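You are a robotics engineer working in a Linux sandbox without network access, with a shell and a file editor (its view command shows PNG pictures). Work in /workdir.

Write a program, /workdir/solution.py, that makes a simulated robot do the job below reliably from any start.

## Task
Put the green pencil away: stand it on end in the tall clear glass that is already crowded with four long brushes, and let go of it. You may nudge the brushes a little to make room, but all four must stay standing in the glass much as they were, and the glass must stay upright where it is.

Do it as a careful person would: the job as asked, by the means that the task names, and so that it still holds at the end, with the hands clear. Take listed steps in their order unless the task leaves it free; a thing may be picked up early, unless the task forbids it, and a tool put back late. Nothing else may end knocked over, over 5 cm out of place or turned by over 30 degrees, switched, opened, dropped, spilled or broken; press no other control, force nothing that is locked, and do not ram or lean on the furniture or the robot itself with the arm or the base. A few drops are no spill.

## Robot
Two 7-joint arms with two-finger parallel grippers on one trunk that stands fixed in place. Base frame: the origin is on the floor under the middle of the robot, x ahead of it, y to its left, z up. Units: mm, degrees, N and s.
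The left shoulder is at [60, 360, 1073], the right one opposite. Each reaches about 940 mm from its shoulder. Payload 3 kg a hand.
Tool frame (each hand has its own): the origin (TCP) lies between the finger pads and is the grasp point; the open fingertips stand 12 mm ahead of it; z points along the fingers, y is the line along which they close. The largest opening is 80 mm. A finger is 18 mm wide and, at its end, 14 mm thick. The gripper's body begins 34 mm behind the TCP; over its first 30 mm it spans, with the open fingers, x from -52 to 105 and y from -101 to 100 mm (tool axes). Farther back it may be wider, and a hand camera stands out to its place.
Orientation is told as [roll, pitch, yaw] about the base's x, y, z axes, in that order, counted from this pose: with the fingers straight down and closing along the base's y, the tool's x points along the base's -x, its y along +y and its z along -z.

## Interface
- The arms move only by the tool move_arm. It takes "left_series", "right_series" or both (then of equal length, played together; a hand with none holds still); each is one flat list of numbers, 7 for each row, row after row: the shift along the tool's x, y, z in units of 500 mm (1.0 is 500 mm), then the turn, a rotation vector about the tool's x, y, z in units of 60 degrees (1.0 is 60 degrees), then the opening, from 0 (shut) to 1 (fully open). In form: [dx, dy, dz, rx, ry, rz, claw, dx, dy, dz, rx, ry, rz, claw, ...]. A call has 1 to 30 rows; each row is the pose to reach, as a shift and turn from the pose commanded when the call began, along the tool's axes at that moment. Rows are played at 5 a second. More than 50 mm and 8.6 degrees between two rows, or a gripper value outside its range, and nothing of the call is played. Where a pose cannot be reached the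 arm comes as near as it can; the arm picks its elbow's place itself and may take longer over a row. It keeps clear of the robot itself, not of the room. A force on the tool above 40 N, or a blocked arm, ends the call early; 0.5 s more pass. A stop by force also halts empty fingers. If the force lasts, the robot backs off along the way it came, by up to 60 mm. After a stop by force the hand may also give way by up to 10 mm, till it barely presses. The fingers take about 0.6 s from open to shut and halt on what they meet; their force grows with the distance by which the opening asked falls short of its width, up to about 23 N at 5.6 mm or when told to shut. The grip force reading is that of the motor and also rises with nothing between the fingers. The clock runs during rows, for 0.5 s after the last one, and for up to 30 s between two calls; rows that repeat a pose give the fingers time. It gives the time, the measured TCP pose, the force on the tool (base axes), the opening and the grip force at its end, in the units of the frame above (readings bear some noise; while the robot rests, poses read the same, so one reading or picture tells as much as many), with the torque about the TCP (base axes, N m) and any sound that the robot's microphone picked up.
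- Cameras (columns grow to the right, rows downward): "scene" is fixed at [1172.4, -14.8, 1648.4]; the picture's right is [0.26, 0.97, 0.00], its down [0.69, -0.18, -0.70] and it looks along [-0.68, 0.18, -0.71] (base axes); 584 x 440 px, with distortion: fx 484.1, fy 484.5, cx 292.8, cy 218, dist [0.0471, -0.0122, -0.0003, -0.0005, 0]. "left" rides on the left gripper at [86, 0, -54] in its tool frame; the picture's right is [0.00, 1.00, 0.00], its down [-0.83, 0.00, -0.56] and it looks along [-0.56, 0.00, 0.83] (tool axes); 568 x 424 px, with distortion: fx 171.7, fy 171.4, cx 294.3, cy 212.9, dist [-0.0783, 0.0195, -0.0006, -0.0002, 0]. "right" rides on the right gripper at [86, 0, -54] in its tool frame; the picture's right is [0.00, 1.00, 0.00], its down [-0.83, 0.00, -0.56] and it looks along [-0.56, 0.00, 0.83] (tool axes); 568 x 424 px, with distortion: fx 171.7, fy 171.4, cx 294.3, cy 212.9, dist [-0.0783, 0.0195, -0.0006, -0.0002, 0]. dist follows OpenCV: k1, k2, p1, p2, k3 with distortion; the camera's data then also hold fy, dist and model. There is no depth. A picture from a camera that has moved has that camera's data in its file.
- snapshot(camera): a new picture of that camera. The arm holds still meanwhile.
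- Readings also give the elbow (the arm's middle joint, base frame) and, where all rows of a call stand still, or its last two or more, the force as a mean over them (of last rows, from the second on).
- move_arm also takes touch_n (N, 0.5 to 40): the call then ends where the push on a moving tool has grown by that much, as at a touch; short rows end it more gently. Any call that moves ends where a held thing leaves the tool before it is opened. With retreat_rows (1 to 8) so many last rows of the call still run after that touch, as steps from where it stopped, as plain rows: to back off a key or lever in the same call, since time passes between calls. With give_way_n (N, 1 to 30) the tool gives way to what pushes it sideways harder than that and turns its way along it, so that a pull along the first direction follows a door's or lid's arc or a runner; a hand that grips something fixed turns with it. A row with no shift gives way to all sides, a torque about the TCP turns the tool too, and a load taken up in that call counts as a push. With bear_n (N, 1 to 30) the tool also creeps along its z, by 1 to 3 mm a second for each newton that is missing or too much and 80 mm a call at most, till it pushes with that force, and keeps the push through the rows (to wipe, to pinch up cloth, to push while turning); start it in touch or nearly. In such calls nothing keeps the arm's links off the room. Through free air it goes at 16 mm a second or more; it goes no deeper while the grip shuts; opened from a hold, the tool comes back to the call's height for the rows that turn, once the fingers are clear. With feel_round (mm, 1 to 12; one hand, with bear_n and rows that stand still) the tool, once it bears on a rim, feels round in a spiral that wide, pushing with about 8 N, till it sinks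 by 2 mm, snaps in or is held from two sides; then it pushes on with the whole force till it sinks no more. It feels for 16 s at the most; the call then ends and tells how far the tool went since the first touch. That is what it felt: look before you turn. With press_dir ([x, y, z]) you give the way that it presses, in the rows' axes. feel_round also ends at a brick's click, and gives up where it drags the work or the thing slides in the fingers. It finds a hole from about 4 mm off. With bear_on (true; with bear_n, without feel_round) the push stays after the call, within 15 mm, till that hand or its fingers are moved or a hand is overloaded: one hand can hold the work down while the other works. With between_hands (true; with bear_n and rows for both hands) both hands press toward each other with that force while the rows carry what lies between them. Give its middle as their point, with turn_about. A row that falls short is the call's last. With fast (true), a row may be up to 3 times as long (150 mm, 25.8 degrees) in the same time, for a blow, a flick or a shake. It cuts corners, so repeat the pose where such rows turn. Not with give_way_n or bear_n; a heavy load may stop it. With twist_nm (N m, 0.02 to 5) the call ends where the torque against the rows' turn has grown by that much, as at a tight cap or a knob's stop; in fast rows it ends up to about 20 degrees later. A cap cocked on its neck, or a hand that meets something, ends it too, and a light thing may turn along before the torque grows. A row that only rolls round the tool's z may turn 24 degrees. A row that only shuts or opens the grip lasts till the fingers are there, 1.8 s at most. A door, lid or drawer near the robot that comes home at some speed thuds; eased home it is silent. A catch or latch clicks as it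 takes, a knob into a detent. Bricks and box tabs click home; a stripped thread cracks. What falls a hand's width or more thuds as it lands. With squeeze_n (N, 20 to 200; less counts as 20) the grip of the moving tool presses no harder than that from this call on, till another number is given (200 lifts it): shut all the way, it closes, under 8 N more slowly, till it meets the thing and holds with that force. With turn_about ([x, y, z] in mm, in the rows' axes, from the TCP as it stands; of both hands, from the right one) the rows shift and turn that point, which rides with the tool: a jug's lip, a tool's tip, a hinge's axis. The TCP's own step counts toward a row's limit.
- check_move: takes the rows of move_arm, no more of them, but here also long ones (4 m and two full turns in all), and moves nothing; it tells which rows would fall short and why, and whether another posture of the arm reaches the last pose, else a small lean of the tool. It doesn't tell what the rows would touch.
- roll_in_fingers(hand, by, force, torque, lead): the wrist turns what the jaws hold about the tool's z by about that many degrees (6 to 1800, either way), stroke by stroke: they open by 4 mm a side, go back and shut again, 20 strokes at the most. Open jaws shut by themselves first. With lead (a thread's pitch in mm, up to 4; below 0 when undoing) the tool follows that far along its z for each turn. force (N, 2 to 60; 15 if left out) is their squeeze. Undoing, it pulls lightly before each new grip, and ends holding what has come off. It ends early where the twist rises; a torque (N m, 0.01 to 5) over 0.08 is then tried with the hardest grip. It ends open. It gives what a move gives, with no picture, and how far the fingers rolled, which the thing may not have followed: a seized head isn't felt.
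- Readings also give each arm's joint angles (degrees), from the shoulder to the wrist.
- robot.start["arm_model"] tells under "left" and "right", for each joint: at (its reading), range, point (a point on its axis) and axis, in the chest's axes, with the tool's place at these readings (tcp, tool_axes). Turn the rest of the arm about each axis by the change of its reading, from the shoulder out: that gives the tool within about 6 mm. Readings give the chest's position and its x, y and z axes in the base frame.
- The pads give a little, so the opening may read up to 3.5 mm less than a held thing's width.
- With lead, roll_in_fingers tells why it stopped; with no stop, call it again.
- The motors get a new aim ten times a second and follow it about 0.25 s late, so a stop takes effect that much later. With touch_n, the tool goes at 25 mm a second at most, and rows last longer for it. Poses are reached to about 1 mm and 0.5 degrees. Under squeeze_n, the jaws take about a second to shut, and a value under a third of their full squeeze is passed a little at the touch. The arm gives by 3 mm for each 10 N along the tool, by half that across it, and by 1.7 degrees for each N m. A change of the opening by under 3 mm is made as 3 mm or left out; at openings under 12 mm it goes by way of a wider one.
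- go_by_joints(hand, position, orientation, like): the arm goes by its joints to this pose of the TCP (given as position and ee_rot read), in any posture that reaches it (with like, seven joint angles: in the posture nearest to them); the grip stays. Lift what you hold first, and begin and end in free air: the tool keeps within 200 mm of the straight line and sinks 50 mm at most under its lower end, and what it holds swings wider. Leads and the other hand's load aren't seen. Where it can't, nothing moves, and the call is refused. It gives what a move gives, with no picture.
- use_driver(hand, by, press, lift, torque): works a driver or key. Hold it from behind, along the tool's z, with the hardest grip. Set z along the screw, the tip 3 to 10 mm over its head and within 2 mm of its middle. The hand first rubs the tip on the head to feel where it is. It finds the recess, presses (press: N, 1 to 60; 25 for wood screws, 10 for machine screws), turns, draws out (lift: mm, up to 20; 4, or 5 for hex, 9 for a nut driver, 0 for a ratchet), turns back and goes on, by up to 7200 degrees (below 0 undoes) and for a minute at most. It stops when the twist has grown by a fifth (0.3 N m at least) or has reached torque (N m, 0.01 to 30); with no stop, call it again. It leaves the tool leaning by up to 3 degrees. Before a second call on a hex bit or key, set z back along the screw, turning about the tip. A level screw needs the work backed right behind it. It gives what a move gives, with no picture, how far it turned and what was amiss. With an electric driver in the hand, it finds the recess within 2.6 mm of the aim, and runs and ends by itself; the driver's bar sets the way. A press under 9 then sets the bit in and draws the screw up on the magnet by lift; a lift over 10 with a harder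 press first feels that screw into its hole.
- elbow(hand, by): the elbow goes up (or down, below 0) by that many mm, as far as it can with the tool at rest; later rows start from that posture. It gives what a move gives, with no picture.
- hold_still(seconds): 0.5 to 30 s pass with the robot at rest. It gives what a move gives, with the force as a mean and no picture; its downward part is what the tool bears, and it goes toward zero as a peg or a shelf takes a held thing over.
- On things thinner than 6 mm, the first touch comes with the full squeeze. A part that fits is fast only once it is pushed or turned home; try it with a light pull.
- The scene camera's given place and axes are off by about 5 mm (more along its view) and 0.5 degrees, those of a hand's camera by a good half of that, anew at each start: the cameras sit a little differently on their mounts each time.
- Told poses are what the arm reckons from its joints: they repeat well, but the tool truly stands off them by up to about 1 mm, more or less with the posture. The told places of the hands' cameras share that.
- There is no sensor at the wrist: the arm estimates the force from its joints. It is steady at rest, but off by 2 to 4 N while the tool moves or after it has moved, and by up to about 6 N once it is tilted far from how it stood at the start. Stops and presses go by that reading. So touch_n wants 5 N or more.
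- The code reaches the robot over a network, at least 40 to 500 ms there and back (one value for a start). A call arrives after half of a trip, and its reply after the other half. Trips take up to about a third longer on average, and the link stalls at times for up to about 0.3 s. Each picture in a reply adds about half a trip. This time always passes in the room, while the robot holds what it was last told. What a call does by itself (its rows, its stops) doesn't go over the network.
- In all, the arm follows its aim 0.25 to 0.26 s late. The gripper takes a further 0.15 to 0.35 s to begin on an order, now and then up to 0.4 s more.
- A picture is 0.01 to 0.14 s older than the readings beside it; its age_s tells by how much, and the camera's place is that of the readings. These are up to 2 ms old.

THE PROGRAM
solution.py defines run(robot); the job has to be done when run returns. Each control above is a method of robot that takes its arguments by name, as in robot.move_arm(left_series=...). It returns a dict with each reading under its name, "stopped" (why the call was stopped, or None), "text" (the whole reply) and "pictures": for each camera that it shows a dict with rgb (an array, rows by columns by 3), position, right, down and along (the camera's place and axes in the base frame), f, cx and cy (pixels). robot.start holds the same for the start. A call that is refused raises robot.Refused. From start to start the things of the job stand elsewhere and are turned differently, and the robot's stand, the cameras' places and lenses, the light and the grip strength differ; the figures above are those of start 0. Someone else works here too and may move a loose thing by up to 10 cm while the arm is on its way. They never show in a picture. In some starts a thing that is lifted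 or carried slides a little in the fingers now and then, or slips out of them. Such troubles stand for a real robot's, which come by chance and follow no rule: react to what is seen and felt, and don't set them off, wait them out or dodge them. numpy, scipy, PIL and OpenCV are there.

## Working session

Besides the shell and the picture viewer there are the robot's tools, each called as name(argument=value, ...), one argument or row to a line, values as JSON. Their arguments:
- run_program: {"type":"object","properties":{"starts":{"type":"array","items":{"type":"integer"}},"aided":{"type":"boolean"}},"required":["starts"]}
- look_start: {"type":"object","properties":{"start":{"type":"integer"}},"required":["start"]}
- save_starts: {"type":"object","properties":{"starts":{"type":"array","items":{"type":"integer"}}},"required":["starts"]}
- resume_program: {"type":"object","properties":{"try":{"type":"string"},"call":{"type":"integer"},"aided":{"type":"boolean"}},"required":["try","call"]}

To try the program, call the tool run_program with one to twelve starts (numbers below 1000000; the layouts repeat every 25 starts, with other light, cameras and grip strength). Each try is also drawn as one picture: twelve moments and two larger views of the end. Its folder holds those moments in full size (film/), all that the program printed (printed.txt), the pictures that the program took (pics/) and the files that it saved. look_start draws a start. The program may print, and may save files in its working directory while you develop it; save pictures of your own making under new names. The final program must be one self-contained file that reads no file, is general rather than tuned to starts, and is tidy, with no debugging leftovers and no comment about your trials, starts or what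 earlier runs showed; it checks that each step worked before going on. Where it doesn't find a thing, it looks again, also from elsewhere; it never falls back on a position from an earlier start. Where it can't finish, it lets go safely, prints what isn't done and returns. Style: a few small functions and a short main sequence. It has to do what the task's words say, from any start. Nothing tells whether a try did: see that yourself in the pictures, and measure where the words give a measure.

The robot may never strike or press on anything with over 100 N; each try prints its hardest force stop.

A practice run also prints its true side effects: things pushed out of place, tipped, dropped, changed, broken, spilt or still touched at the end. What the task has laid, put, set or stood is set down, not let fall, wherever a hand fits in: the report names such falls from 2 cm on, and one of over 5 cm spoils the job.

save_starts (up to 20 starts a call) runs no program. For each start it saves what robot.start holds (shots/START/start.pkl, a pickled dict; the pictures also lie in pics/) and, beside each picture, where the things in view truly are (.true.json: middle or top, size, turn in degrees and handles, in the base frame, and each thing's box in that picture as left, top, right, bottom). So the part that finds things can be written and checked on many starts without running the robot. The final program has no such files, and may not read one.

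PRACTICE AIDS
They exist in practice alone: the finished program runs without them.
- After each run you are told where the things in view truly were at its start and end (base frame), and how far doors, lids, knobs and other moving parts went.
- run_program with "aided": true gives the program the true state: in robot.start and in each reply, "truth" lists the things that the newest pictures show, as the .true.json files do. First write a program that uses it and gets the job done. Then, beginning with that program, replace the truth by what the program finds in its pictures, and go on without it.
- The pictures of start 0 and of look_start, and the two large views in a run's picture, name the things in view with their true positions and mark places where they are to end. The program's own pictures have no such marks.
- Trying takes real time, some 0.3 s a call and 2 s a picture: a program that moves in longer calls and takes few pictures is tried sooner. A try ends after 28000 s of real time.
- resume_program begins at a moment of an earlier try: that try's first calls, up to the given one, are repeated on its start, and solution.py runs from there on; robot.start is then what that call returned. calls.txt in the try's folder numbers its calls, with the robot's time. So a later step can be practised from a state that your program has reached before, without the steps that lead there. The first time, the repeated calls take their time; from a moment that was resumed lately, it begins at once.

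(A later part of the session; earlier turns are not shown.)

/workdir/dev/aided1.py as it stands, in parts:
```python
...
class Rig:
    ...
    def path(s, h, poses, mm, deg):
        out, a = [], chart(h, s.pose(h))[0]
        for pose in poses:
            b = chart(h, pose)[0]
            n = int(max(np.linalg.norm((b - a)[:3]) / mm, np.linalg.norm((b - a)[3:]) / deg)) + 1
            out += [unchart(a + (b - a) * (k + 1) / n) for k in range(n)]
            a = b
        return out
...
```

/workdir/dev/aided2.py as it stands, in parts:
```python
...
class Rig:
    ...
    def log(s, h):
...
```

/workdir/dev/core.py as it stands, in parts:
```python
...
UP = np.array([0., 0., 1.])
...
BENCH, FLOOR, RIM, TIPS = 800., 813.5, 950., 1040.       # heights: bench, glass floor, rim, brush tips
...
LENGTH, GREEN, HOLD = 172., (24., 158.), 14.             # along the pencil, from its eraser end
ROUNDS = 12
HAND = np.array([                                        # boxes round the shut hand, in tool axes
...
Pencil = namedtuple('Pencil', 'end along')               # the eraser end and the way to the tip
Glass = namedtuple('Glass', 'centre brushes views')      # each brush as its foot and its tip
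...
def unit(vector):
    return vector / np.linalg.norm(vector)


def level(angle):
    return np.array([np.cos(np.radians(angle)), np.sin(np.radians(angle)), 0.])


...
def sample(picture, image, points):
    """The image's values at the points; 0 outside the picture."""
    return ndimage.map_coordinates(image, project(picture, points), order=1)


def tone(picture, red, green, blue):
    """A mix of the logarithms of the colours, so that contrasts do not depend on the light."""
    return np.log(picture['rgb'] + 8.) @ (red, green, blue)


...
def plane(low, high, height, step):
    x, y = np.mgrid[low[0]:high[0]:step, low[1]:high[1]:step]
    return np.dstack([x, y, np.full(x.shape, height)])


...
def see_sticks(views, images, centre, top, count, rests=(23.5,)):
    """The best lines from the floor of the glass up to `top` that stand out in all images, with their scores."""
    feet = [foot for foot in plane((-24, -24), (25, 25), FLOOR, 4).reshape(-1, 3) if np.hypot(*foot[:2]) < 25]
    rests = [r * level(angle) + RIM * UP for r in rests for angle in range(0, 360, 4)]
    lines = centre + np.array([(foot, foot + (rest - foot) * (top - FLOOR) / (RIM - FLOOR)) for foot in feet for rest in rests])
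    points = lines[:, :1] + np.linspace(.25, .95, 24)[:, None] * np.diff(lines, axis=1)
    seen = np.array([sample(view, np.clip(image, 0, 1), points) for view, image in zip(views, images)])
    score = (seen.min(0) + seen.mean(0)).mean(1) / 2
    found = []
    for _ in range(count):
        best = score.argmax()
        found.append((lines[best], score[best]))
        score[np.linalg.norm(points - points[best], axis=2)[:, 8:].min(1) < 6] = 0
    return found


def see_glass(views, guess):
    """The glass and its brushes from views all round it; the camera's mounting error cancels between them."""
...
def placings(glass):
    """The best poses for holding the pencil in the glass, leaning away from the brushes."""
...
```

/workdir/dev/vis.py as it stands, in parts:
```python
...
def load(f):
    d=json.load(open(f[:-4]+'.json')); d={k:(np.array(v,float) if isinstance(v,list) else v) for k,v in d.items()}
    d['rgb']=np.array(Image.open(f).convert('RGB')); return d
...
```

```bash
cd /workdir && sed -n 330,700p dev/core.py; echo ------; cat dev/harness.py
```

```text
                if far < 712 and bend > 25 and gap > -3:
                    cost = max(0, far - 670) / 6 + max(0, 55 - bend) / 5 + rest / 8 - min(gap, 14) - min(room, 10)
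                    found.append((cost, (hand, slant, way // 18), Placing(hand, slant, seat)))
    best = {}
    for cost, kind, placing in sorted(found, key=lambda entry: entry[0]):
        best.setdefault(kind, (cost, placing))
    return [placing for cost, placing in best.values() if cost < min(entry[0] for entry in best.values()) + 3]


def approach(hand, grip):
    return [aloft(hand, grip), raised(grip, 70), grip]


def showings(hand, top, held, scene):
    """Poses near `top` in which the scene camera sees the upright pencil from the side, nearest first."""
    tries = product((0, -60, 60), range(-300, 301, 60), range(-120, 121, 10))
    for x, y, yaw in sorted(tries, key=lambda t: np.hypot(*t[:2]) / 3 + abs(t[2])):
        pose = Pose(top.p + (x, y, 0), turn(yaw * UP) @ top.R)
        way, pixels = heading(pose.R[:, 2]), project(scene, on(in_room(pose, held), np.array([30, LENGTH]))).T
        if (35 < abs(wrap(way - heading(scene['position'] - pose.p))) < 92 and stretch(hand, pose) < 700
                and abs(wrap(way - heading(pose.p - shoulder(hand)))) > 25
                and np.all(pixels > 25) and np.all(pixels + 25 < scene['rgb'].shape[:2])):
            yield pose


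def direct_plans(pencil, glass, options, scene, blocked):
    """Ways to take the pencil by its eraser end and stand it in the glass."""
    for hand, slant, seat in options:
        grip = grip_pose(on(pencil, HOLD), pencil.along, -UP, slant)
        if handy(hand, grip) and is_open(grip, blocked) and path_gap(hand, approach(hand, grip), glass) > 20:
            held, top = in_tool(grip, pencil), aloft(hand, seat, HIGH, 710)
            for show in islice(showings(hand, top, held, scene), 0, 8, 4):
                route = [raised(grip, 70), aloft(hand, grip), aloft(hand, grip, CLEAR + 40), show, top, raised(seat, 165)]
                if path_gap(hand, route, glass, held) > -3:
                    yield Plan(hand, grip, held, route + [seat])


def is_open(grip, blocked):
    return all(np.linalg.norm(grip.p - point) > 20 for point in blocked)


def relay_grips(pencil, glass, taker, blocked):
    """Grips anywhere along the pencil, surest first; a skewed one turns the pencil as it shuts."""
    found = []
    for hand, way, off, slant, skew in product(SIDE, (1, -1), (0, 30, 60), (0, 12, 22), (0, 25, -25, 50, -50)):
        point, swing = on(pencil, LENGTH / 2 - way * off), turn(skew * UP)
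        grip = grip_pose(point, way * swing @ pencil.along, -UP, slant)
        if handy(hand, grip, 712) and is_open(grip, blocked) and (gap := path_gap(hand, approach(hand, grip), glass)) > 5:
            cost = off / 6 + slant / 4 + 2 * abs(skew) + max(0, stretch(hand, grip) - 690) + 2 * max(0, 35 - gap) + 10 * (hand != taker)
            held = in_tool(grip, Pencil(point + swing @ (pencil.end - point), swing @ pencil.along))
            found.append((cost, Plan(hand, grip, held, [])))
    return [plan for _, plan in sorted(found, key=lambda entry: entry[0])]


def good_lies(glass, placing, room):
    """Places on bare bench from which the placing is easy, each with its cost."""
    hand, slant, seat = placing
    for x, y, angle in product(range(625, 876, 25), range(-450, 551, 50), range(0, 360, 15)):
        lie = Pencil(np.array([x, y, BENCH + 4]) - LENGTH / 2 * level(angle), level(angle))
        space = room(on(lie, np.arange(-20, LENGTH + 5, 12)))
        if space > 30 and line_gap(lie, glass.centre[None] + BENCH * UP) > 110:
            grip = grip_pose(on(lie, HOLD), lie.along, -UP, slant)
            if handy(hand, grip, 690) and -170 < wrist_turn(hand, grip) < 80:
                change = chart(hand, grip) - chart(hand, seat)
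                yield (np.hypot(*change[:2]) + abs(change[5])) / 15 - min(space, 80) / 2, lie


def relay_plans(pencil, glass, placing, room, blocked):
    """Ways to lay the pencil down in a better place, each with the place."""
    lies = list(good_lies(glass, placing, room))
    for hand, grip, held, _ in relay_grips(pencil, glass, placing.hand, blocked)[:8]:
        lays = []
        for cost, lie in lies:
            axes = turn((heading(lie.along) - heading(grip.R @ held.along)) * UP) @ grip.R
            lay = Pose(lie.end - axes @ held.end, axes)
            if handy(hand, lay, 700):
                change = chart(hand, lay) - chart(hand, grip)
                lays.append((cost + (np.hypot(*change[:2]) + abs(change[5])) / 20, lay, lie))
        for high, (_, lay, lie) in product((False, True), sorted(lays, key=lambda entry: entry[0])[:24:2]):
            route = [raised(grip, 30), *([*approach(hand, grip)[1::-1], *approach(hand, lay)[:2]] if high else []), raised(lay, 30)]
            if path_gap(hand, route[high:], glass, held) > 15 and path_gap(hand, approach(hand, lay), glass) > 25:
                yield Plan(hand, grip, held, route + [lay]), lie


# ---------------------------------------------------------------- moving

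class Rig:
    """The robot and its last readings, moved by poses in the base frame."""

    def __init__(self, robot):
        self.robot, self.now, self.claw = robot, robot.start, dict.fromkeys(SIDE, 1.)
        self.taken = None                                # the plan by which the pencil is held

    def pose(self, hand):
        axes = Rotation.from_euler('xyz', self.now[hand + '_ee_rot'], degrees=True).as_matrix() @ FINGERS_DOWN
        return Pose(np.array(self.now[hand + '_position'], float), axes)

    def series(self, hand, path):
        p0, R0 = self.pose(hand)
        rows = [(*(p - p0) @ R0 / 500, *Rotation.from_matrix(R0.T @ R).as_rotvec(degrees=True) / 60, self.claw[hand]) for p, R in path]
        return {hand + '_series': np.ravel(rows).tolist()}

    def reaches(self, plan):
        path = between(plan.hand, [self.pose(plan.hand), *approach(plan.hand, plan.grip), *plan.route], 300, 40)
        try:
            return 'every row is in reach' in self.robot.check_move(**self.series(plan.hand, path))['text']
        except self.robot.Refused:
            return False

    def move(self, hand, *poses, step=40, **touch):
        """Go through the poses; with touch_n, end early at a touch and tell whether there was one."""
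        path = between(hand, [self.pose(hand), *poses], step, 7)
        for first in range(0, len(path), 24):
            self.now = self.robot.move_arm(**self.series(hand, path[first:first + 24]), **touch)
            if self.taken and not self.holds():
                raise Mishap('the pencil has slipped out of the fingers')
            if self.now['stopped']:
                if touch and 'force on the tool changed' in self.now['stopped']:
                    return True
                raise Mishap(self.now['stopped'])
        miss = chart(hand, self.pose(hand)) - chart(hand, poses[-1])
        if np.linalg.norm(miss[:3]) > 8 or np.linalg.norm(wrap(miss[3:])) > 5:
            raise Mishap('the arm fell short of its pose')
        return False

    def grip(self, hand, opening):
        self.claw[hand], self.taken = opening / 80, None
        self.now = self.robot.move_arm(**self.series(hand, [self.pose(hand)] * 5))

    def holds(self):
        return self.now[self.taken.hand + '_opening'] > 3 and 'left the tool' not in (self.now['stopped'] or '')

    def look(self, camera):
        return self.robot.snapshot(camera=camera)['pictures'][camera]


def park(rig, hand):
    """Rise straight up and wait beside the bench, with the elbow in its usual place."""
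    home, pose = Pose(np.array([500., 420 * SIDE[hand], 1170]), turn(-35 * SIDE[hand] * UP) @ FINGERS_DOWN), rig.pose(hand)
    if np.linalg.norm(pose.p - home.p) > 10:
        height = max(pose.p[2], CLEAR if pose.R[2, 2] < -.8 else HIGH)
        rig.move(hand, raised(pose, min(height - pose.p[2], 70 if pose.R[2, 2] < -.8 else 160)), aloft(hand, pose, height, 710))
        rig.claw[hand] = 1.
        rig.move(hand, home)


def views_around(rig, point):
    """Three pictures from above the point, a third of a turn apart, by the nearer hand."""
    hand, other = sorted(SIDE, key=lambda side: np.linalg.norm(point - shoulder(side)))
    park(rig, other)
    views = []
    for wrist in (90, -30, -150)[::1 if wrist_turn(hand, rig.pose(hand)) > -60 else -1]:
        yaw = heading(point - shoulder(hand)) + SIDE[hand] * wrist
        rig.move(hand, aloft(hand, Pose(point, turn(yaw * UP) @ FINGERS_DOWN)))
        views.append(rig.look(hand))
    return views


def lookouts(rig, scene):
    """Pictures to search in: the scene camera's, then those from places all along the bench."""
    yield [scene]
    for y in (0, 280, -280, 520, -520):
        yield views_around(rig, np.array([720., y, 0]))


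def find_glass(rig, scene):
    for pictures in lookouts(rig, scene):
        guess, score = see_rim(pictures, *AREA, 2)
        if score > .28 and (glass := see_glass(views_around(rig, guess), guess)):
            return glass


def find_pencil(rig, scene):
    """The pencil, measured from right above it, and the pictures taken there."""
    for pictures in lookouts(rig, scene):
        score, guess, _ = max(map(green_streak, pictures), key=lambda streak: streak[0])
        if score > .5:
            views = views_around(rig, guess)
            seen = [pencil for pencil in map(see_pencil, views + pictures) if pencil]
            for one in seen:
                same = [other for other in seen if np.linalg.norm(other.end - one.end) < 25 and other.along @ one.along > .99]
                if len(same) > 1:
                    end, along = np.mean(same[:max(len(same) - len(pictures), 2)], axis=0)
                    return Pencil(end, unit(along)), views
    return None, []


def choose_plan(rig, pencil, glass, pictures, blocked):
    """A plan that the arm confirms, and whether it ends in the glass."""
    options = placings(glass)

    def direct(lying):
        return next(filter(rig.reaches, islice(direct_plans(lying, glass, options, pictures[0], blocked), 12)), None)

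    if plan := direct(pencil):
        return plan, True
    room = bench_room(pictures, pencil, glass)
    for placing in options[:6]:
        for plan, lie in islice(relay_plans(pencil, glass, placing, room, blocked), 8):
            if rig.reaches(plan) and direct(lie):
                return plan, False
    return None, False


def lower(rig, hand, pose):
    """Go down gently till the fingertips meet the bench; tell whether they did."""
    rig.move(hand, raised(pose, 18), step=20)
    return rig.move(hand, raised(pose, -6), step=3, touch_n=5)


def pick_up(rig, plan, blocked):
    rig.claw[plan.hand] = 28 / 80
    rig.move(plan.hand, *approach(plan.hand, plan.grip)[:2])
    if not lower(rig, plan.hand, plan.grip):
        rig.move(plan.hand, plan.grip)
    rig.grip(plan.hand, 0)
    if not 4 < rig.now[plan.hand + '_opening'] < 10:
        blocked.append(plan.grip.p)
        rig.grip(plan.hand, 28)
        raise Mishap('the fingers did not shut on the pencil')
    rig.taken = plan
    rig.move(plan.hand, plan.route[0], step=15)


def lay_down(rig, hand, route):
    rig.move(hand, *route[:-1])
    if not lower(rig, hand, route[-1]) and route[-1] is not rig.taken.grip:
        raise Mishap('no bench was felt under the pencil')
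    rig.grip(hand, 24)


def stand_in_glass(rig, plan, scene, glass):
    """Turn the pencil upright, see how it hangs, lower it to the floor of the glass and let go."""
    hand = plan.hand
    rig.move(hand, *plan.route[1:-3])
    picture = rig.look('scene')
    sag = see_sag(picture, rig.pose(hand), plan.held)
    if sag is None:
        raise Mishap('the pencil does not hang in the fingers as it should')
    (before, _), (after, sure) = (see_rim([p], glass.centre - 150, glass.centre + 150, 1) for p in (scene, picture))
    if sure > .4 and np.linalg.norm(after - before) > 5:
        raise Mishap('the glass has moved')
    top, hover, seat = (Pose(p, R @ turn([0, -sag * (abs(sag) > 1), 0])) for p, R in plan.route[-3:])
    rig.move(hand, top, hover, step=25)
    if rig.move(hand, raised(seat, 14), step=10, touch_n=8):
        raise Mishap('something is in the way in the glass')
    rig.move(hand, raised(seat, -9), step=3, touch_n=5)
    rig.grip(hand, 15)
    rig.move(hand, raised(seat, 40), step=8)
    rig.move(hand, hover, top)


def clear_hands(rig):
    """Put the pencil back where it lay if it is still held, and park both hands."""
    if rig.taken and rig.holds():
        hand, grip = rig.taken.hand, rig.taken.grip
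        lay_down(rig, hand, [aloft(hand, rig.pose(hand), HIGH, 710), aloft(hand, grip, CLEAR + 40), *approach(hand, grip)])
    rig.taken = None
    for hand in SIDE:
        park(rig, hand)


# ---------------------------------------------------------------- the job

def verdict(first, glass):
    """What is to be said about a glass with the pencil in it."""
    shifts = np.linalg.norm(first.brushes[:, None, 1] - glass.brushes[:, 1], axis=2).min(1)
    if np.linalg.norm(glass.centre - first.centre) > 15:
        return 'The pencil stands in the glass, but the glass is not where it was.'
    if len(glass.brushes) < 4 or shifts.max() > 25:
        return 'The pencil stands in the glass, but not all four brushes are seen as they were.'
    return 'Done: the pencil stands in the glass, and the brushes are as they were.'


def put_pencil_away(rig):
    """Look, then act, round after round, till the pencil is seen in the glass; tell how it ended."""
    first, blocked = None, []
    for _ in range(ROUNDS):
        try:
            clear_hands(rig)
            scene = rig.look('scene')
            if not (glass := find_glass(rig, scene)):
                return 'Not done: the glass of brushes was not found.'
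            first = first or glass
            if pencil_stands_in(glass):
                return verdict(first, glass)
            pencil, views = find_pencil(rig, scene)
            if not pencil:
                return 'Not done: the pencil was found neither on the bench nor in the glass.'
            clear_hands(rig)
            plan, direct = choose_plan(rig, pencil, glass, [scene, *views, *glass.views], blocked)
            if not plan:
                return 'Not done: no safe way was found to take the pencil to the glass.'
            pick_up(rig, plan, blocked)
            if direct:
                stand_in_glass(rig, plan, scene, glass)
            else:
                lay_down(rig, plan.hand, plan.route[1:])
        except (Mishap, rig.robot.Refused) as why:
            print('Trying again:', why)
    return 'Not done: the pencil has not been seen standing in the glass.'


def run(robot):
    rig = Rig(robot)
    print(put_pencil_away(rig))
    try:
        clear_hands(rig)
    except (Mishap, robot.Refused) as why:
        print('The hands could not be cleared:', why)
------


# ======== development logging ========
import pickle as _pk, traceback as _tb, time as _time
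_run, _LOG = run, []
_F = open('trace.txt', 'w')
def _say(*a, loud=False):
    print(*a, file=_F, flush=True)
    if loud: print(*a)
def _thing(truth, name): return [t for t in truth or [] if t['name'] == name]
class _Proxy:
    def __init__(s, r): s.r, s.start, s.Refused, s.truth, s.checks, s.seen = r, r.start, r.Refused, r.start.get('truth'), 0, None
    def __getattr__(s, n): return getattr(s.r, n)
    def check_move(s, **k):
        o = s.r.check_move(**k); s.checks += 1
        _say('  check', len(list(k.values())[0]) // 7, o['text'][:230]); return o
    def snapshot(s, camera):
        o = s.r.snapshot(camera=camera); s.truth = o.get('truth'); rig = _RIG[0]
        _LOG.append(dict(name='/'.join(f.name for f in _tb.extract_stack()[-5:-2]), cam=camera, pic=o['pictures'][camera], truth=s.truth, t=rig.now['t'],
                         poses={h: tuple(rig.pose(h)) for h in SIDE}, held=rig.taken and (rig.taken.hand, tuple(rig.taken.held))))
        return o
_RIG = []
_move, _grip = Rig.move, Rig.grip
def _state(rig, h):
    out = ''
    things = rig.now.get('truth')
    st = [x['centre'][:2] for x in _thing(things, 'tall glass') + _thing(things, 'art brush')]
    if len(st) == 5:
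        if rig.robot.seen is not None and np.abs(np.array(st) - rig.robot.seen).max() > 1.5: _say('GLASS CHANGED', (np.array(st) - rig.robot.seen).tolist(), loud=True)
        rig.robot.seen = np.array(st)
    for t in _thing(things, 'pencil'):
        if rig.taken:
            pose = rig.pose(h); c = (np.array(t['centre']) - pose.p) @ pose.R; e = on(rig.taken.held, 86)
            out = f' inhand {(c - e).round(1)} sag {np.degrees(np.arctan2(c[2], -c[0]) - np.arctan2(e[2], -e[0])):.1f}'
    return out
def _m(rig, h, *poses, **k):
    _RIG[:] = [rig]
    try: return _move(rig, h, *poses, **k)
    finally:
        n = rig.now
        _say(_tb.extract_stack()[-2].name, h, rig.pose(h).p, 'err', (rig.pose(h).p - poses[-1].p).round(1), np.round(n[h + '_joint angles']).astype(int), 'F', n[h + '_contact_force'], 'open', n[h + '_opening'], 't', n['t'], _state(rig, h), (n['stopped'] or '')[:200])
def _g(rig, h, o):
    _grip(rig, h, o); _say('grip', o, rig.now[h + '_opening'], 'F', rig.now[h + '_contact_force'], rig.pose(h).p)
Rig.move, Rig.grip = _m, _g
def _wrap(name, tell):
    f = globals()[name]
    def g(*a, **k):
        t = _time.process_time(); o = f(*a, **k); _say(name, tell(o, *a), f'[{_time.process_time() - t:.1f}s]', loud=True); return o
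    globals()[name] = g
def _tg(o, rig, scene):
    t = _thing(rig.robot.truth, 'tall glass')
    return o and f'{o.centre[:2]} n{len(o.brushes)} ' + (f"err {o.centre[:2] - t[0]['centre'][:2]}" if t else '')
def _tp(o, rig, scene):
    t, p = _thing(rig.robot.truth, 'pencil'), o[0]
    if p and t:
        a = level(t[0]['yaw']); d = on(p, 86) - t[0]['centre']
        return f"{on(p, 86)[:2]} {heading(p.along):.0f} err {d @ a:.1f} {d @ np.cross(UP, a):.1f} {wrap(heading(p.along) - t[0]['yaw']):.1f}"
    return p and f'{on(p, 86)[:2]} {heading(p.along):.0f}'
def _tc(o, rig, *a):
    p, d = o; n, rig.robot.checks = rig.robot.checks, 0
    return p and f"{'DIRECT' if d else 'RELAY'} {p.hand} slant {np.degrees(np.arcsin(abs(p.held.along[2]))):.0f} n{len(p.route)} to {p.route[-1].p[:2].round()} way {heading(p.route[-1].R[:, 2]):.0f} checks {n}"
_wrap('find_glass', _tg); _wrap('find_pencil', _tp); _wrap('choose_plan', _tc)
_wrap('see_sag', lambda o, *a: f'{o}' + _state(_RIG[0], _RIG[0].taken.hand))
def run(robot):
    np.set_printoptions(suppress=True, precision=1, linewidth=200)
    try: _run(_Proxy(robot))
    finally: _pk.dump(_LOG, open('log.pkl', 'wb'))
```

```bash
cd /workdir && cat > dev/margins.py <<'EOF'
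import sys, glob, pickle, numpy as np
sys.path.insert(0,'dev')
from core import *
np.set_printoptions(suppress=True, precision=2, linewidth=200)
for f in sorted(sum((glob.glob(f'runs/{p}_start*/log.pkl') for p in sys.argv[1:]),[])):
    L=pickle.load(open(f,'rb'))
    G=[e for e in L if 'find_glass' in e['name'] and e['cam']!='scene']
    for i in range(0,len(G)-2,3):
        views=[e['pic'] for e in G[i:i+3]]
        tr=G[i+2]['truth'] or []
        g=[t for t in tr if t['name']=='tall glass']
        if not g: 
            guess=np.mean([v['position'] for v in views],0)*(1,1,0)
        else: guess=np.array([*g[0]['centre'][:2],0.])
        p=[t for t in tr if t['name']=='pencil']
        inside=bool(p) and p[0]['centre'][2]>850
        glass=see_glass(views,guess)
        if not glass: print(f,i,'no glass'); continue
        dark=[ndimage.black_tophat(ndimage.gaussian_filter(tone(v,0,1,0),.5),15)/.6 for v in glass.views]
        sc=np.array([s for _,s in see_sticks(glass.views,dark,glass.centre,TIPS,6)])
        bench, green = plane(glass.centre - (0, 100, 0), glass.centre + 100, BENCH, 5), []
        for view in glass.views:
            image = ndimage.gaussian_filter(tone(view, -.5, 1, -.5), .7)
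            green.append((image - np.median(sample(view, image, bench)) - .03) / .12)
        line,s=see_sticks(glass.views, green, glass.centre, FLOOR + 145, 1, (10, 17, 23.5))[0]
        pts=line[0]+np.linspace(.25,.95,24)[:,None]*(line[1]-line[0])
        per=np.array([sample(v,np.clip(im,0,1),pts).mean() for v,im in zip(glass.views,green)])
        print(f.split('/')[1],i,'brush',sc,'IN ' if inside else 'out',round(s,3),per)
EOF
python dev/margins.py 006
```

```text
006_start0 0 brush [0.59 0.59 0.46 0.45 0.38 0.34] out 0.001 [0. 0. 0.]
006_start0 3 brush [0.58 0.56 0.48 0.47 0.33 0.31] IN  0.34 [0.36 0.81 0.3 ]
006_start11 0 brush [0.61 0.61 0.5  0.47 0.31 0.3 ] out 0.005 [0.   0.03 0.  ]
006_start11 3 brush [0.67 0.6  0.51 0.49 0.32 0.31] out 0.004 [0.   0.   0.02]
006_start11 6 brush [0.63 0.62 0.49 0.48 0.34 0.32] out 0.002 [0.   0.   0.01]
006_start11 9 brush [0.62 0.62 0.48 0.46 0.42 0.3 ] IN  0.38 [1.   0.12 0.81]
006_start2 0 brush [0.76 0.64 0.63 0.63 0.42 0.39] out 0.002 [0.   0.   0.01]
006_start2 3 brush [0.74 0.62 0.62 0.6  0.43 0.39] out 0.003 [0.   0.02 0.  ]
006_start2 6 brush [0.75 0.63 0.62 0.61 0.41 0.37] out 0.001 [0.   0.   0.01]
006_start2 9 brush [0.75 0.67 0.65 0.64 0.48 0.44] IN  0.164 [0.05 0.52 0.28]
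006_start4 0 brush [0.74 0.64 0.5  0.5  0.42 0.29] out 0.055 [0.   0.   0.33]
006_start4 3 brush [0.72 0.64 0.5  0.47 0.4  0.29] out 0.047 [0.   0.03 0.25]
006_start4 6 brush [0.68 0.6  0.48 0.47 0.37 0.36] IN  0.489 [0.75 0.5  0.48]
006_start7 0 brush [0.85 0.83 0.8  0.78 0.38 0.34] out 0.029 [0.   0.17 0.  ]
006_start7 3 brush [0.86 0.83 0.81 0.79 0.39 0.33] out 0.027 [0.   0.16 0.  ]
006_start7 6 brush [0.83 0.83 0.81 0.79 0.39 0.35] out 0.025 [0.   0.15 0.  ]
006_start7 9 brush [0.86 0.84 0.81 0.79 0.39 0.36] out 0.026 [0.   0.15 0.  ]
006_start7 12 brush [0.85 0.83 0.81 0.79 0.39 0.36] out 0.026 [0.   0.16 0.  ]
006_start7 15 brush [0.86 0.86 0.86 0.8  0.44 0.37] IN  0.64 [0.96 0.7  0.59]
006_start8 0 brush [0.56 0.53 0.52 0.49 0.39 0.29] out 0.051 [0.   0.   0.31]
006_start8 3 brush [0.57 0.55 0.53 0.52 0.38 0.29] out 0.051 [0.  0.  0.3]
006_start8 6 brush [0.57 0.55 0.52 0.5  0.47 0.41] IN  0.196 [0.97 0.   0.2 ]
```

```bash
cd /workdir && sed -n '/def true_glass/,/^def [a-z_]*pencil/p' dev/aided2.py | head -40; python - <<'EOF'
import pickle
L=pickle.load(open('runs/006_start0/log.pkl','rb'))
for t in L[-1]['truth']:
    if t['name'] in('art brush','pencil','tall glass'): print(t)
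EOF
```

```text
def true_glass(truth):
    t = [t for t in truth if t['name'] == 'tall glass'][0]
    c = np.array([*t['centre'][:2], 0.]); pts = []
    for (r0, a0), (r1, a1) in [((14, 18), (31, 17)), ((14, 50), (31, 47)), ((15, 100), (30, 96)), ((10, 200), (39, 116))]:
        pts.append([c + r0 * level(a0 + t['yaw']) + FLOOR * UP, c + r1 * level(a1 + t['yaw']) + TIPS * UP])
    return Glass(c, np.array(pts))

def brush_points(glass, start=0., n=24):
    return np.concatenate([foot + np.linspace(start, 1, n)[:, None] * (tip - foot) for foot, tip in glass.brushes])

CLEAR = 1120.
Plan = namedtuple('Plan', 'hand grip route')

def between(hand, poses, mm, deg):
    out = []
    for a, b in zip(poses, poses[1:]):
        a, b = chart(hand, a), chart(hand, b)
        n = int(max(np.linalg.norm((b - a)[:3]) / mm, np.linalg.norm((b - a)[3:]) / deg)) + 1
        out += [unchart(a + (b - a) * (k + 1) / n) for k in range(n)]
    return out

def aloft(hand, pose, z=CLEAR):
    p = np.array([*pose.p[:2], z])
    while stretch(hand, Pose(p, pose.R)) > 700:
        p = p + 5 * level(heading(shoulder(hand) - p))
    return Pose(p, pose.R)

def in_tool(pose, pencil): return Pencil((pencil.end - pose.p) @ pose.R, pencil.along @ pose.R)
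def in_room(pose, pencil): return Pencil(pose.p + pose.R @ pencil.end, pose.R @ pencil.along)

def arm_gap(hand, pose, points):
    knuckle = pose.p - 207 * pose.R[:, 2]
    back = unit(shoulder(hand) + 250 * UP - knuckle)
    wrist = knuckle + 88 * unit(back - pose.R[:, 2] * (back @ pose.R[:, 2]))
    hub = wrist + 72 * SIDE[hand] * unit(np.cross(back, pose.R[:, 2]))
    return min(pencil_gap(Pencil(start, back), points) for start in (wrist, hub)) - 60

def path_gap(hand, poses, glass, held=None):
    wall = [glass.centre + 30 * level(a) + z * UP for a in range(0, 360, 30) for z in np.linspace(BENCH, RIM, 8)]
    points = np.r_[wall, brush_points(glass, .65, 6)]
{'name': 'pencil', 'centre': [642.0, 484.0, 899.0], 'size': [172.0, 8.0, 8.0], 'yaw': -96.0, 'tilt': 100, 'foot_top_z': [814.0, 984.0]}
{'name': 'tall glass', 'centre': [641.0, 468.0, 875.0], 'size': [64.0, 62.0, 150.0], 'yaw': -169.0, 'tilt': 0, 'foot_top_z': [800.0, 950.0]}
{'name': 'art brush', 'centre': [623.0, 458.0, 926.0], 'size': [225.0, 9.0, 10.0], 'yaw': -151.0, 'tilt': 84, 'foot_top_z': [814.0, 1039.0]}
{'name': 'art brush', 'centre': [631.0, 449.0, 926.0], 'size': [225.0, 9.0, 10.0], 'yaw': -120.0, 'tilt': 87, 'foot_top_z': [814.0, 1039.0]}
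{'name': 'art brush', 'centre': [648.0, 447.0, 926.0], 'size': [225.0, 9.0, 10.0], 'yaw': -71.0, 'tilt': 90, 'foot_top_z': [814.0, 1039.0]}
{'name': 'art brush', 'centre': [657.0, 456.0, 924.0], 'size': [225.0, 9.0, 10.0], 'yaw': -75.0, 'tilt': 95, 'foot_top_z': [813.0, 1036.0]}
```

```bash
cd /workdir && cat > dev/margins.py <<'EOF'
import sys, glob, pickle, numpy as np
sys.path.insert(0,'dev')
from core import *
np.set_printoptions(suppress=True, precision=2, linewidth=200)
def sticks(views, images, centre, top, count, rests, mix):
    feet = [foot for foot in plane((-24, -24), (25, 25), FLOOR, 4).reshape(-1, 3) if np.hypot(*foot[:2]) < 25]
    rests = [r * level(angle) + RIM * UP for r in rests for angle in range(0, 360, 4)]
    lines = centre + np.array([(foot, foot + (rest - foot) * (top - FLOOR) / (RIM - FLOOR)) for foot in feet for rest in rests])
    points = lines[:, :1] + np.linspace(.25, .95, 24)[:, None] * np.diff(lines, axis=1)
    seen = np.array([sample(view, np.clip(image, 0, 1), points) for view, image in zip(views, images)])
    score = mix(seen)
    found = []
    for _ in range(count):
        best = score.argmax()
        found.append((lines[best], score[best]))
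        score[np.linalg.norm(points - points[best], axis=2)[:, 8:].min(1) < 6] = 0
    return found
for f in sorted(sum((glob.glob(f'runs/{p}_start*/log.pkl') for p in sys.argv[1:]),[])):
    L=pickle.load(open(f,'rb'))
    G=[e for e in L if 'find_glass' in e['name'] and e['cam']!='scene']
    for i in range(0,len(G)-2,3):
        views=[e['pic'] for e in G[i:i+3]]
        tr=G[i+2]['truth'] or []
        g=[t for t in tr if t['name']=='tall glass']
        if not g: continue
        guess=np.array([*g[0]['centre'][:2],0.])
        p=[t for t in tr if t['name']=='pencil']
        inside=bool(p) and p[0]['centre'][2]>850
        glass=see_glass(views,guess)
        if not glass: print(f,i,'no glass'); continue
        B=np.array([t['centre'] for t in tr if t['name']=='art brush'])[:,:2]-guess[:2]
        mids=glass.brushes.mean(1)[:,:2]-glass.centre[:2]
        err=np.linalg.norm(B[:,None]-mids,axis=2).min(1)
        bench, green = plane(glass.centre - (0, 100, 0), glass.centre + 100, BENCH, 5), []
        for view in glass.views:
            image = ndimage.gaussian_filter(tone(view, -.5, 1, -.5), .7)
            green.append((image - np.median(sample(view, image, bench)) - .03) / .12)
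        a=sticks(glass.views, green, glass.centre, FLOOR + 145, 1, (10, 17, 23.5), lambda s:np.median(s,0).mean(1))[0][1]
        b=sticks(glass.views, green, glass.centre, FLOOR + 145, 1, (10, 17, 23.5), lambda s:np.median(s.mean(2),0))[0][1]
        c=sticks(glass.views, green, glass.centre, FLOOR + 145, 1, (10, 17, 23.5), lambda s:(s.min(0)+s.mean(0)).mean(1)/2)[0][1]
        print(f.split('/')[1],i,'brush err',err,'IN ' if inside else 'out',np.array([a,b,c]))
EOF
python dev/margins.py 006
```

```text
006_start0 0 brush err [1.7  1.4  3.4  0.87] out [0. 0. 0.]
006_start0 3 brush err [0.35 0.14 1.12 0.94] IN  [0.49 0.4  0.34]
006_start11 0 brush err [0.99 3.01 0.29 0.43] out [0.   0.01 0.  ]
006_start11 3 brush err [0.99 1.06 0.4  0.43] out [0. 0. 0.]
006_start11 6 brush err [0.99 0.97 2.33 0.43] out [0.   0.01 0.  ]
006_start11 9 brush err [1.76 3.01 0.29 0.46] IN  [0.93 0.94 0.38]
006_start2 0 brush err [2.07 2.02 1.63 0.34] out [0.   0.01 0.  ]
006_start2 3 brush err [2.07 2.02 1.63 0.95] out [0. 0. 0.]
006_start2 6 brush err [2.07 2.02 1.63 1.08] out [0. 0. 0.]
006_start2 9 brush err [2.07 2.02 1.63 0.34] IN  [0.28 0.3  0.16]
006_start4 0 brush err [0.94 0.66 1.14 2.67] out [0.07 0.08 0.05]
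006_start4 3 brush err [0.89 0.66 1.14 2.67] out [0.06 0.06 0.05]
006_start4 6 brush err [0.94 0.66 1.51 2.23] IN  [0.73 0.72 0.49]
006_start7 0 brush err [1.76 0.12 0.62 0.34] out [0.   0.   0.03]
006_start7 3 brush err [1.76 2.04 2.48 0.34] out [0.   0.   0.03]
006_start7 6 brush err [1.76 1.48 2.48 0.34] out [0.   0.   0.03]
006_start7 9 brush err [1.76 2.04 0.62 0.34] out [0.   0.   0.03]
006_start7 12 brush err [1.76 2.04 0.62 0.34] out [0.   0.   0.03]
006_start7 15 brush err [0.29 0.12 0.62 0.34] IN  [0.76 0.73 0.64]
006_start8 0 brush err [2.11 1.81 1.53 1.79] out [0.02 0.03 0.05]
006_start8 3 brush err [2.09 1.81 1.53 1.79] out [0.02 0.06 0.05]
006_start8 6 brush err [2.09 1.81 1.53 1.79] IN  [0.24 0.27 0.2 ]
```

```bash
cd /workdir && python - <<'EOF'
import json,glob
for s in range(15):
    t=json.load(open(glob.glob(f'shots/{s}/pics/*scene.true.json')[0]))
    t=t if isinstance(t,list) else t.get('things',t)
    g=[x for x in t if x['name']=='tall glass'][0]; p=[x for x in t if x['name']=='pencil']
    b=[x for x in t if 'bench' in x['name'] or 'table' in x['name'] or 'desk' in x['name']]
    print(s,'glass',g['centre'][:2],g['yaw'],'pencil',p and (p[0]['centre'][:2],p[0]['yaw']),[ (x['name'],x.get('centre') or x.get('top'),x['size'],x['yaw']) for x in b])
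EOF
```

```text
0 glass [641.0, 468.0] -169.0 pencil ([631.0, -140.0], -101.0) []
1 glass [737.0, 202.0] -31.0 pencil ([801.0, -37.0], 116.0) []
2 glass [770.0, 231.0] -22.0 pencil ([811.0, -169.0], -84.0) []
3 glass [758.0, 225.0] -80.0 pencil ([758.0, -169.0], -56.0) []
4 glass [772.0, 92.0] 114.0 pencil ([766.0, -39.0], -124.0) []
5 glass [762.0, -93.0] 46.0 pencil ([698.0, 35.0], 155.0) []
6 glass [784.0, 171.0] -89.0 pencil ([780.0, -80.0], -141.0) []
7 glass [859.0, 238.0] -94.0 pencil ([779.0, 29.0], -61.0) []
8 glass [810.0, 282.0] 36.0 pencil ([668.0, -166.0], 131.0) []
9 glass [707.0, -29.0] 51.0 pencil ([791.0, -58.0], -89.0) []
10 glass [808.0, 255.0] -105.0 pencil ([745.0, -168.0], 118.0) []
11 glass [697.0, 195.0] -106.0 pencil ([774.0, -62.0], 50.0) []
12 glass [782.0, -84.0] -2.0 pencil ([740.0, -20.0], -9.0) []
13 glass [741.0, 231.0] 65.0 pencil ([779.0, 81.0], -48.0) []
14 glass [684.0, 270.0] -140.0 pencil ([818.0, 177.0], 71.0) []
```

```bash
cd /workdir && cat > dev/cover.py <<'EOF'
import sys,time; sys.path.insert(0,'dev')
from core import *
from multiprocessing import Pool
def true_glass(x,y,yaw):
    c=np.array([x,y,0.])
    return Glass(c,np.array([[c+r0*level(a0+yaw)+FLOOR*UP,c+r1*level(a1+yaw)+TIPS*UP] for (r0,a0),(r1,a1) in [((14,18),(31,17)),((14,50),(31,47)),((15,100),(30,96)),((10,200),(39,116))]]),[])
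def job(a):
    x,y=a; out=''
    for yaw in range(0,360,20):
        o=placings(true_glass(x,y,yaw)); out+=f'{min(len(o),99):3d}'
    return f'{x} {y:5d} {out}'
if __name__=='__main__':
    print(' '*9,''.join(f'{(y+65)%360//10:3d}' for y in range(0,360,20)),'(brush side /10)')
    with Pool(2) as P:
        for r in P.imap(job,[(x,y) for x in (780,820,860,900) for y in (-100,0,120,250,450)]): print(r,flush=True)
EOF
time python dev/cover.py
```

```text
            6  8 10 12 14 16 18 20 22 24 26 28 30 32 34  0  2  4 (brush side /10)
780  -100   9  9  9  6  6  4  3  6  8  4  9 14 13 11 14 11 11 11
780     0  15 11  8  6  6  5  5  7  6  6  9 14 15 15 10 17 13 12
780   120  12  9 12  6  4 11  6  9  9  6  9  9 11 12  8 12 13 10
780   250  12  9  6  6  5 10  3  7  9  6  9 12 12  9  6  6  9 12
780   450  12 12  9  6  6  5  6  5  9  6  6  9 12 12  9  6  6  9
820  -100   7  6  6  3  3  5  5  6  8 11 10 11 12 10  6  5 29  6
820     0   9  6  6  3  3  3  3  6  6  3  6  8 10 13  9  9  7 12
820   120   6  3 10 10  5  6  3  6  8  3  7  9  8  6 27  9  9  7
820   250   6  6  3  4  4 10  3  6  9  3  6  9  9  9  6  6  7  6
820   450   9  9  6  3  4  3  5  3  6  8  4  9 12 11  9  9  6  9
860  -100   6  6  6  6  5  6  6  3 14  3 10  6  6  6  6  5 18  6
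860     0   6  9  6  6  5  4  6  6  8  6  6  6  9 12 11 12 17 11
860   120   6  3  4  3  6  4  6  5  6  6  6  6  6  6 17  6  6  6
860   250   6  6  6  5  5  4  6  3  8  6  6  9  9  9  6 10  6  6
860   450   9  9  6  6  6  6  6  6  6  9  5  6  9  9  9  9  6  9
900  -100   7  6  3  5  4  3  0  1  3  3  7  5  4  7  7  6 11  7
900     0   6  6  3  5  3  3  5  5  6  7  5  6  9 12 15 11 15 12
900   120   5  6  6  5  2  2  4  3  6  8  3  6  6  6 13  5  9  8
900   250   6  3  4  5  6  0  3  4  6  6  3  6  6  6  6  9  3  6
900   450   6  6  3  4  3  3  3  3  3  6  5  4  9  9  6 10  6  6
real	1m52.027s
user	3m42.410s
sys	0m0.094s
```

```bash
cd /workdir && cp dev/core.py dev/core_v1.py && python - <<'EOF'
import re
s=open('dev/core.py').read()
def rep(a,b):
    global s
    assert s.count(a)==1,(s.count(a),a)
    s=s.replace(a,b)
rep("ROUNDS = 12","ROUNDS = 20")
rep("""    score = (seen.min(0) + seen.mean(0)).mean(1) / 2
""","""    score = np.sort(seen, axis=0)[:2].mean((0, 2))
""")
rep("""    \"\"\"Rise straight up and wait beside the bench, with the elbow in its usual place.\"\"\"""","""    \"\"\"Rise straight up, open the hand and wait in front of the bench.\"\"\"""")
rep("""            seen = [pencil for pencil in map(see_pencil, views + pictures) if pencil]
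            for one in seen:
                same = [other for other in seen if np.linalg.norm(other.end - one.end) < 25 and other.along @ one.along > .99]
                if len(same) > 1:
                    end, along = np.mean(same[:max(len(same) - len(pictures), 2)], axis=0)
                    return Pencil(end, unit(along)), views
""","""            near, far = (list(filter(None, map(see_pencil, group))) for group in (views, pictures))
            for pencil in near:
                if len(alike(pencil, near + far)) > 1:
                    end, along = np.mean(alike(pencil, near), axis=0)
                    return Pencil(end, unit(along)), views
""")
rep("""def find_pencil(rig, scene):
""","""def alike(pencil, others):
    return [other for other in others if np.linalg.norm(other.end - pencil.end) < 25 and other.along @ pencil.along > .99]


def find_pencil(rig, scene):
""")
open('dev/core.py','w').write(s)
s=open('dev/margins.py').read()
s=s.replace("lambda s:np.median(s.mean(2),0))[0][1]","lambda s:np.sort(s,0)[:2].mean((0,2)))[0][1]")
s=s.replace("print(f.split('/')[1],i,'brush err',err,","dark=[ndimage.black_tophat(ndimage.gaussian_filter(tone(v,0,1,0),.5),15)/.6 for v in glass.views]\n        sc=np.array([s for _,s in see_sticks(glass.views,dark,glass.centre,TIPS,6)])\n        print(f.split('/')[1],i,'brush err',err,sc,")
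open('dev/margins.py','w').write(s)
EOF
python dev/margins.py 006
```

```text
006_start0 0 brush err [2.87 1.4  1.13 2.41] [0.61 0.6  0.53 0.47 0.41 0.37] out [0. 0. 0.]
006_start0 3 brush err [1.62 0.14 0.92 2.41] [0.62 0.57 0.55 0.55 0.35 0.3 ] IN  [0.49 0.34 0.34]
006_start11 0 brush err [1.3  1.86 0.77 0.46] [0.65 0.62 0.61 0.49 0.32 0.29] out [0. 0. 0.]
006_start11 3 brush err [0.99 1.06 0.4  0.46] [0.69 0.66 0.61 0.51 0.34 0.31] out [0. 0. 0.]
006_start11 6 brush err [0.99 0.97 0.77 1.31] [0.67 0.62 0.57 0.52 0.42 0.31] out [0. 0. 0.]
006_start11 9 brush err [1.76 3.01 1.75 0.46] [0.67 0.64 0.56 0.5  0.44 0.38] IN  [0.93 0.5  0.38]
006_start2 0 brush err [2.07 2.02 1.63 1.08] [0.81 0.71 0.67 0.67 0.43 0.4 ] out [0. 0. 0.]
006_start2 3 brush err [2.07 2.02 1.63 1.08] [0.79 0.7  0.67 0.64 0.43 0.38] out [0. 0. 0.]
006_start2 6 brush err [2.07 2.02 1.63 1.08] [0.81 0.71 0.68 0.64 0.41 0.38] out [0. 0. 0.]
006_start2 9 brush err [2.07 2.02 1.63 0.34] [0.8  0.71 0.7  0.69 0.46 0.45] IN  [0.28 0.15 0.16]
006_start4 0 brush err [0.89 0.66 1.14 2.67] [0.75 0.66 0.54 0.51 0.39 0.27] out [0.07 0.04 0.05]
006_start4 3 brush err [0.89 0.66 1.14 2.67] [0.73 0.67 0.54 0.49 0.38 0.26] out [0.06 0.03 0.05]
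006_start4 6 brush err [0.89 0.66 1.51 2.23] [0.68 0.64 0.52 0.49 0.38 0.35] IN  [0.73 0.5  0.49]
006_start7 0 brush err [1.76 2.04 0.62 0.34] [0.86 0.84 0.82 0.78 0.37 0.34] out [0.   0.   0.03]
006_start7 3 brush err [1.76 2.04 1.16 0.34] [0.87 0.86 0.83 0.8  0.38 0.31] out [0.   0.   0.03]
006_start7 6 brush err [1.76 1.48 2.48 0.34] [0.85 0.84 0.83 0.8  0.36 0.33] out [0.   0.   0.03]
006_start7 9 brush err [0.4  2.04 0.62 0.34] [0.87 0.85 0.82 0.79 0.36 0.33] out [0.   0.   0.03]
006_start7 12 brush err [1.76 2.04 1.16 0.34] [0.86 0.85 0.82 0.8  0.38 0.36] out [0.   0.   0.03]
006_start7 15 brush err [0.29 2.04 1.16 0.34] [0.87 0.87 0.86 0.81 0.45 0.38] IN  [0.76 0.65 0.64]
006_start8 0 brush err [2.09 1.81 1.53 0.88] [0.61 0.6  0.53 0.52 0.38 0.28] out [0.02 0.01 0.05]
006_start8 3 brush err [2.09 1.81 1.53 0.88] [0.62 0.61 0.56 0.51 0.39 0.28] out [0.02 0.01 0.05]
006_start8 6 brush err [2.09 1.81 1.53 0.88] [0.6  0.6  0.55 0.5  0.46 0.4 ] IN  [0.24 0.12 0.2 ]
```

```bash
cd /workdir && grep -hE "^(find_pencil |choose_plan|stand_in_glass|pick_up|lay_down|grip)" runs/006_start7/trace.txt | grep -v "^find_pencil [lr]" | cut -c1-230 | head -50; grep -hE "^(find_pencil |choose_plan|stand_in_glass|lay_down)" runs/006_start11/trace.txt | cut -c1-230
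```

```text
find_pencil [777.7  30.2] -61 err -1.6 -0.6 -0.2 [2.1s]
choose_plan DIRECT left slant 10 n7 to [839. 239.] way -65 checks 1 [0.5s]
pick_up left [743.4  95.1 880.4] err [ 0.3  1.8 -3. ] [ 18  41   3  88   6  43 -45] F [0.7, -1.4, 0.1] open 27.9 t 46.2  
grip 0 6.8 F [-0.1, -0.7, 1.8] [742.6  93.6 812.5]
pick_up left [743.9  92.7 883.3] err [ 0.8 -0.6 -0.1] [ 17  42   4  88   6  44 -45] F [0.8, -1.7, 0.8] open 6.8 t 54.2  inhand [-2.2  0.7 -0.2] sag -0.7 
stand_in_glass left [ 742.3   93.7 1018.9] err [-156.4 -145.5 -201.1] [ 17  32   4  84   5  58 -44] F [0.2, -0.4, -0.1] open 0.0 t 55.8  inhand [ 34.8  -0.3 202.4] sag 63.8 stopped in row 4 (left hand): the held thing left the too
find_pencil [775.9  32.3] -61 err -2.5 0.2 -0.4 [2.0s]
choose_plan DIRECT left slant 10 n7 to [839. 239.] way -65 checks 1 [0.5s]
pick_up left [743.2  95.8 884.4] err [1.8 0.3 1. ] [ 19  41   1  89   8  43 -47] F [0.3, -1.7, 1.2] open 28.6 t 100.9  
grip 0 6.8 F [0.9, -0.8, 1.9] [740.6  95.5 812.3]
pick_up left [742.1  95.6 883. ] err [ 0.7  0.1 -0.4] [ 18  41   2  88   8  44 -47] F [0.4, -1.0, 0.8] open 6.8 t 109.1  inhand [-2.4  0.5  2.7] sag 1.4 
stand_in_glass left [ 741.4   95.3 1026.8] err [-157.1 -143.9 -193.2] [ 18  31   2  83   6  59 -44] F [-0.1, -1.2, 1.5] open 0.0 t 110.7  inhand [ 64.8  -1.9 205.2] sag 71.5 stopped in row 5 (left hand): the held thing left the to
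find_pencil [759.2  57.9] -60 err -2.0 0.2 -0.4 [2.3s]
choose_plan DIRECT left slant 10 n7 to [839. 239.] way -65 checks 1 [0.5s]
pick_up left [722.2 120.6 881.6] err [-1.4  0.1 -1.8] [ 19  37   0  96  10  41 -49] F [1.2, -1.9, 1.5] open 27.9 t 155.7  
grip 0 6.8 F [0.7, -1.4, 1.2] [723.6 120.2 812.7]
pick_up left [723.3 121.3 882.8] err [-0.3  0.8 -0.6] [ 18  36   1  96  10  40 -49] F [0.5, -1.5, 0.0] open 6.8 t 163.6  inhand [-2.1  0.3 -0.1] sag -0.5 
stand_in_glass left [ 722.6  121.  1106.9] err [-175.9 -118.2 -113.1] [ 17  23   1  84   7  66 -44] F [0.1, -1.2, 0.8] open 0.0 t 165.7  inhand [ 50.9  -0.3 289.3] sag 69.2 stopped in row 7 (left hand): the held thing left the too
find_pencil [756.6  58.7] -61 err -2.1 -0.4 -0.1 [2.1s]
choose_plan DIRECT left slant 10 n7 to [839. 239.] way -65 checks 1 [0.5s]
pick_up left [722.3 121.9 882.4] err [ 0.4  0.2 -1. ] [ 19  36   0  97  10  40 -50] F [1.0, -1.9, 2.0] open 27.9 t 210.8  
grip 0 6.8 F [1.0, -1.7, 1.2] [721.9 121.6 812.6]
pick_up left [721.4 122.3 863.3] err [ -0.5   0.6 -20.1] [ 18  38   1  97  10  38 -50] F [0.5, -2.0, -0.4] open 0.0 t 218.5  inhand [ 7.2  0.4 49.4] sag 31.5 stopped in row 4 (left hand): the held thing left the tool; the commande
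find_pencil [755.2  60.3] -61 err -2.8 -0.4 -0.1 [2.2s]
choose_plan DIRECT left slant 10 n7 to [839. 239.] way -65 checks 1 [0.6s]
pick_up left [720.6 123.7 882.1] err [ 0.2  0.4 -1.3] [ 21  36  -2  97  12  40 -51] F [0.0, -1.4, -0.4] open 28.6 t 264.8  
grip 0 6.8 F [0.7, -1.5, 0.3] [720.9 123.3 812.7]
pick_up left [719.9 122.9 882.7] err [-0.5 -0.4 -0.7] [ 20  36  -1  98  11  40 -50] F [0.9, 0.4, -1.1] open 6.8 t 272.8  inhand [-1.9 -1.  -0.5] sag -0.8 
stand_in_glass left [ 899.1  238.9 1220.2] err [ 0.4 -0.3  0.2] [ 6 32  2 73 94 28 75] F [1.8, 0.3, 2.6] open 6.8 t 282.3  inhand [1.  0.3 6.2] sag 4.9 
stand_in_glass left [ 838.7  239.3 1136. ] err [-0.   0.1 -0.3] [-4 32  3 82 86 63 66] F [0.6, 0.1, 1.8] open 6.5 t 286.1  inhand [-1.2  0.8  7.5] sag 5.1 
stand_in_glass left [839.  238.6 985.3] err [ 0.3 -0.6 -0. ] [-4 44  3 83 91 63 52] F [0.9, 0.2, 1.3] open 6.5 t 292.9  inhand [-1.4  0.   7.8] sag 5.3 
stand_in_glass left [839.  238.8 974.6] err [ 0.3 -0.4 12.3] [-4 45  3 83 92 63 51] F [1.6, 1.4, 1.9] open 6.5 t 295.0  inhand [-0.7  1.   7.4] sag 5.2 stopped in row 6 (left hand): the force on the tool changed by as much as was 
grip 15 14.6 F [1.4, 1.5, 1.4] [838.2 239.3 974.6]
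stand_in_glass left [ 838.7  239.2 1010.7] err [-0.   0.  -0.6] [-4 41  3 84 90 63 54] F [0.8, 0.1, 1.0] open 14.6 t 298.9  
stand_in_glass left [ 839.6  240.  1219.9] err [ 0.9  0.8 -0.1] [-4 29  2 77 82 64 76] F [2.8, 0.4, 0.7] open 14.6 t 301.1  
find_pencil [772.4 -62.4] 49 err -1.3 1.0 -0.7 [2.1s]
choose_plan DIRECT right slant 20 n7 to [672. 205.] way -12 checks 1 [0.2s]
find_pencil [750.7  24.6] 49 err -1.1 0.7 -0.1 [2.0s]
choose_plan DIRECT left slant 20 n7 to [680. 213.] way -77 checks 1 [0.1s]
find_pencil [748.2  23.6] 49 err -0.8 0.3 -0.4 [2.1s]
choose_plan DIRECT left slant 20 n7 to [680. 214.] way -77 checks 1 [0.2s]
stand_in_glass left [ 677.9  213.8 1220.9] err [-1.8  0.3  0.9] [-48  15  50 101  63  77  71] F [-0.6, -1.2, 1.3] open 6.5 t 158.3  inhand [-1.2  0.4  0.5] sag -0.1 
stand_in_glass left [ 679.4  213.4 1135.2] err [-0.3 -0.1 -0.7] [-47  14  49 113  75  64  59] F [-1.7, -1.9, 2.2] open 6.5 t 160.6  inhand [-1.3 -0.2  0.5] sag -0.1 
stand_in_glass left [679.7 212.8 985.4] err [-0.  -0.7  0.5] [-42  32  46 115  72  55  45] F [-0.7, -1.7, 3.3] open 6.5 t 167.2  inhand [-0.4  0.8  1. ] sag 0.6 
stand_in_glass left [679.1 212.7 971.3] err [-0.6 -0.8  9.4] [-43  34  47 115  72  54  43] F [-0.5, -1.9, 2.5] open 6.5 t 169.3  inhand [-0.4  0.4  0.8] sag 0.4 stopped in row 7 (left hand): the force on the tool changed by as muc
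stand_in_glass left [ 679.8  213.  1011.1] err [ 0.1 -0.5  0.2] [-44  29  48 115  72  56  47] F [-0.5, -2.4, 1.1] open 14.5 t 172.9  
stand_in_glass left [ 678.8  215.2 1220.3] err [-0.9  1.7  0.3] [-49   8  50 108  75  70  68] F [-0.3, -2.2, 2.2] open 14.5 t 174.9  
```

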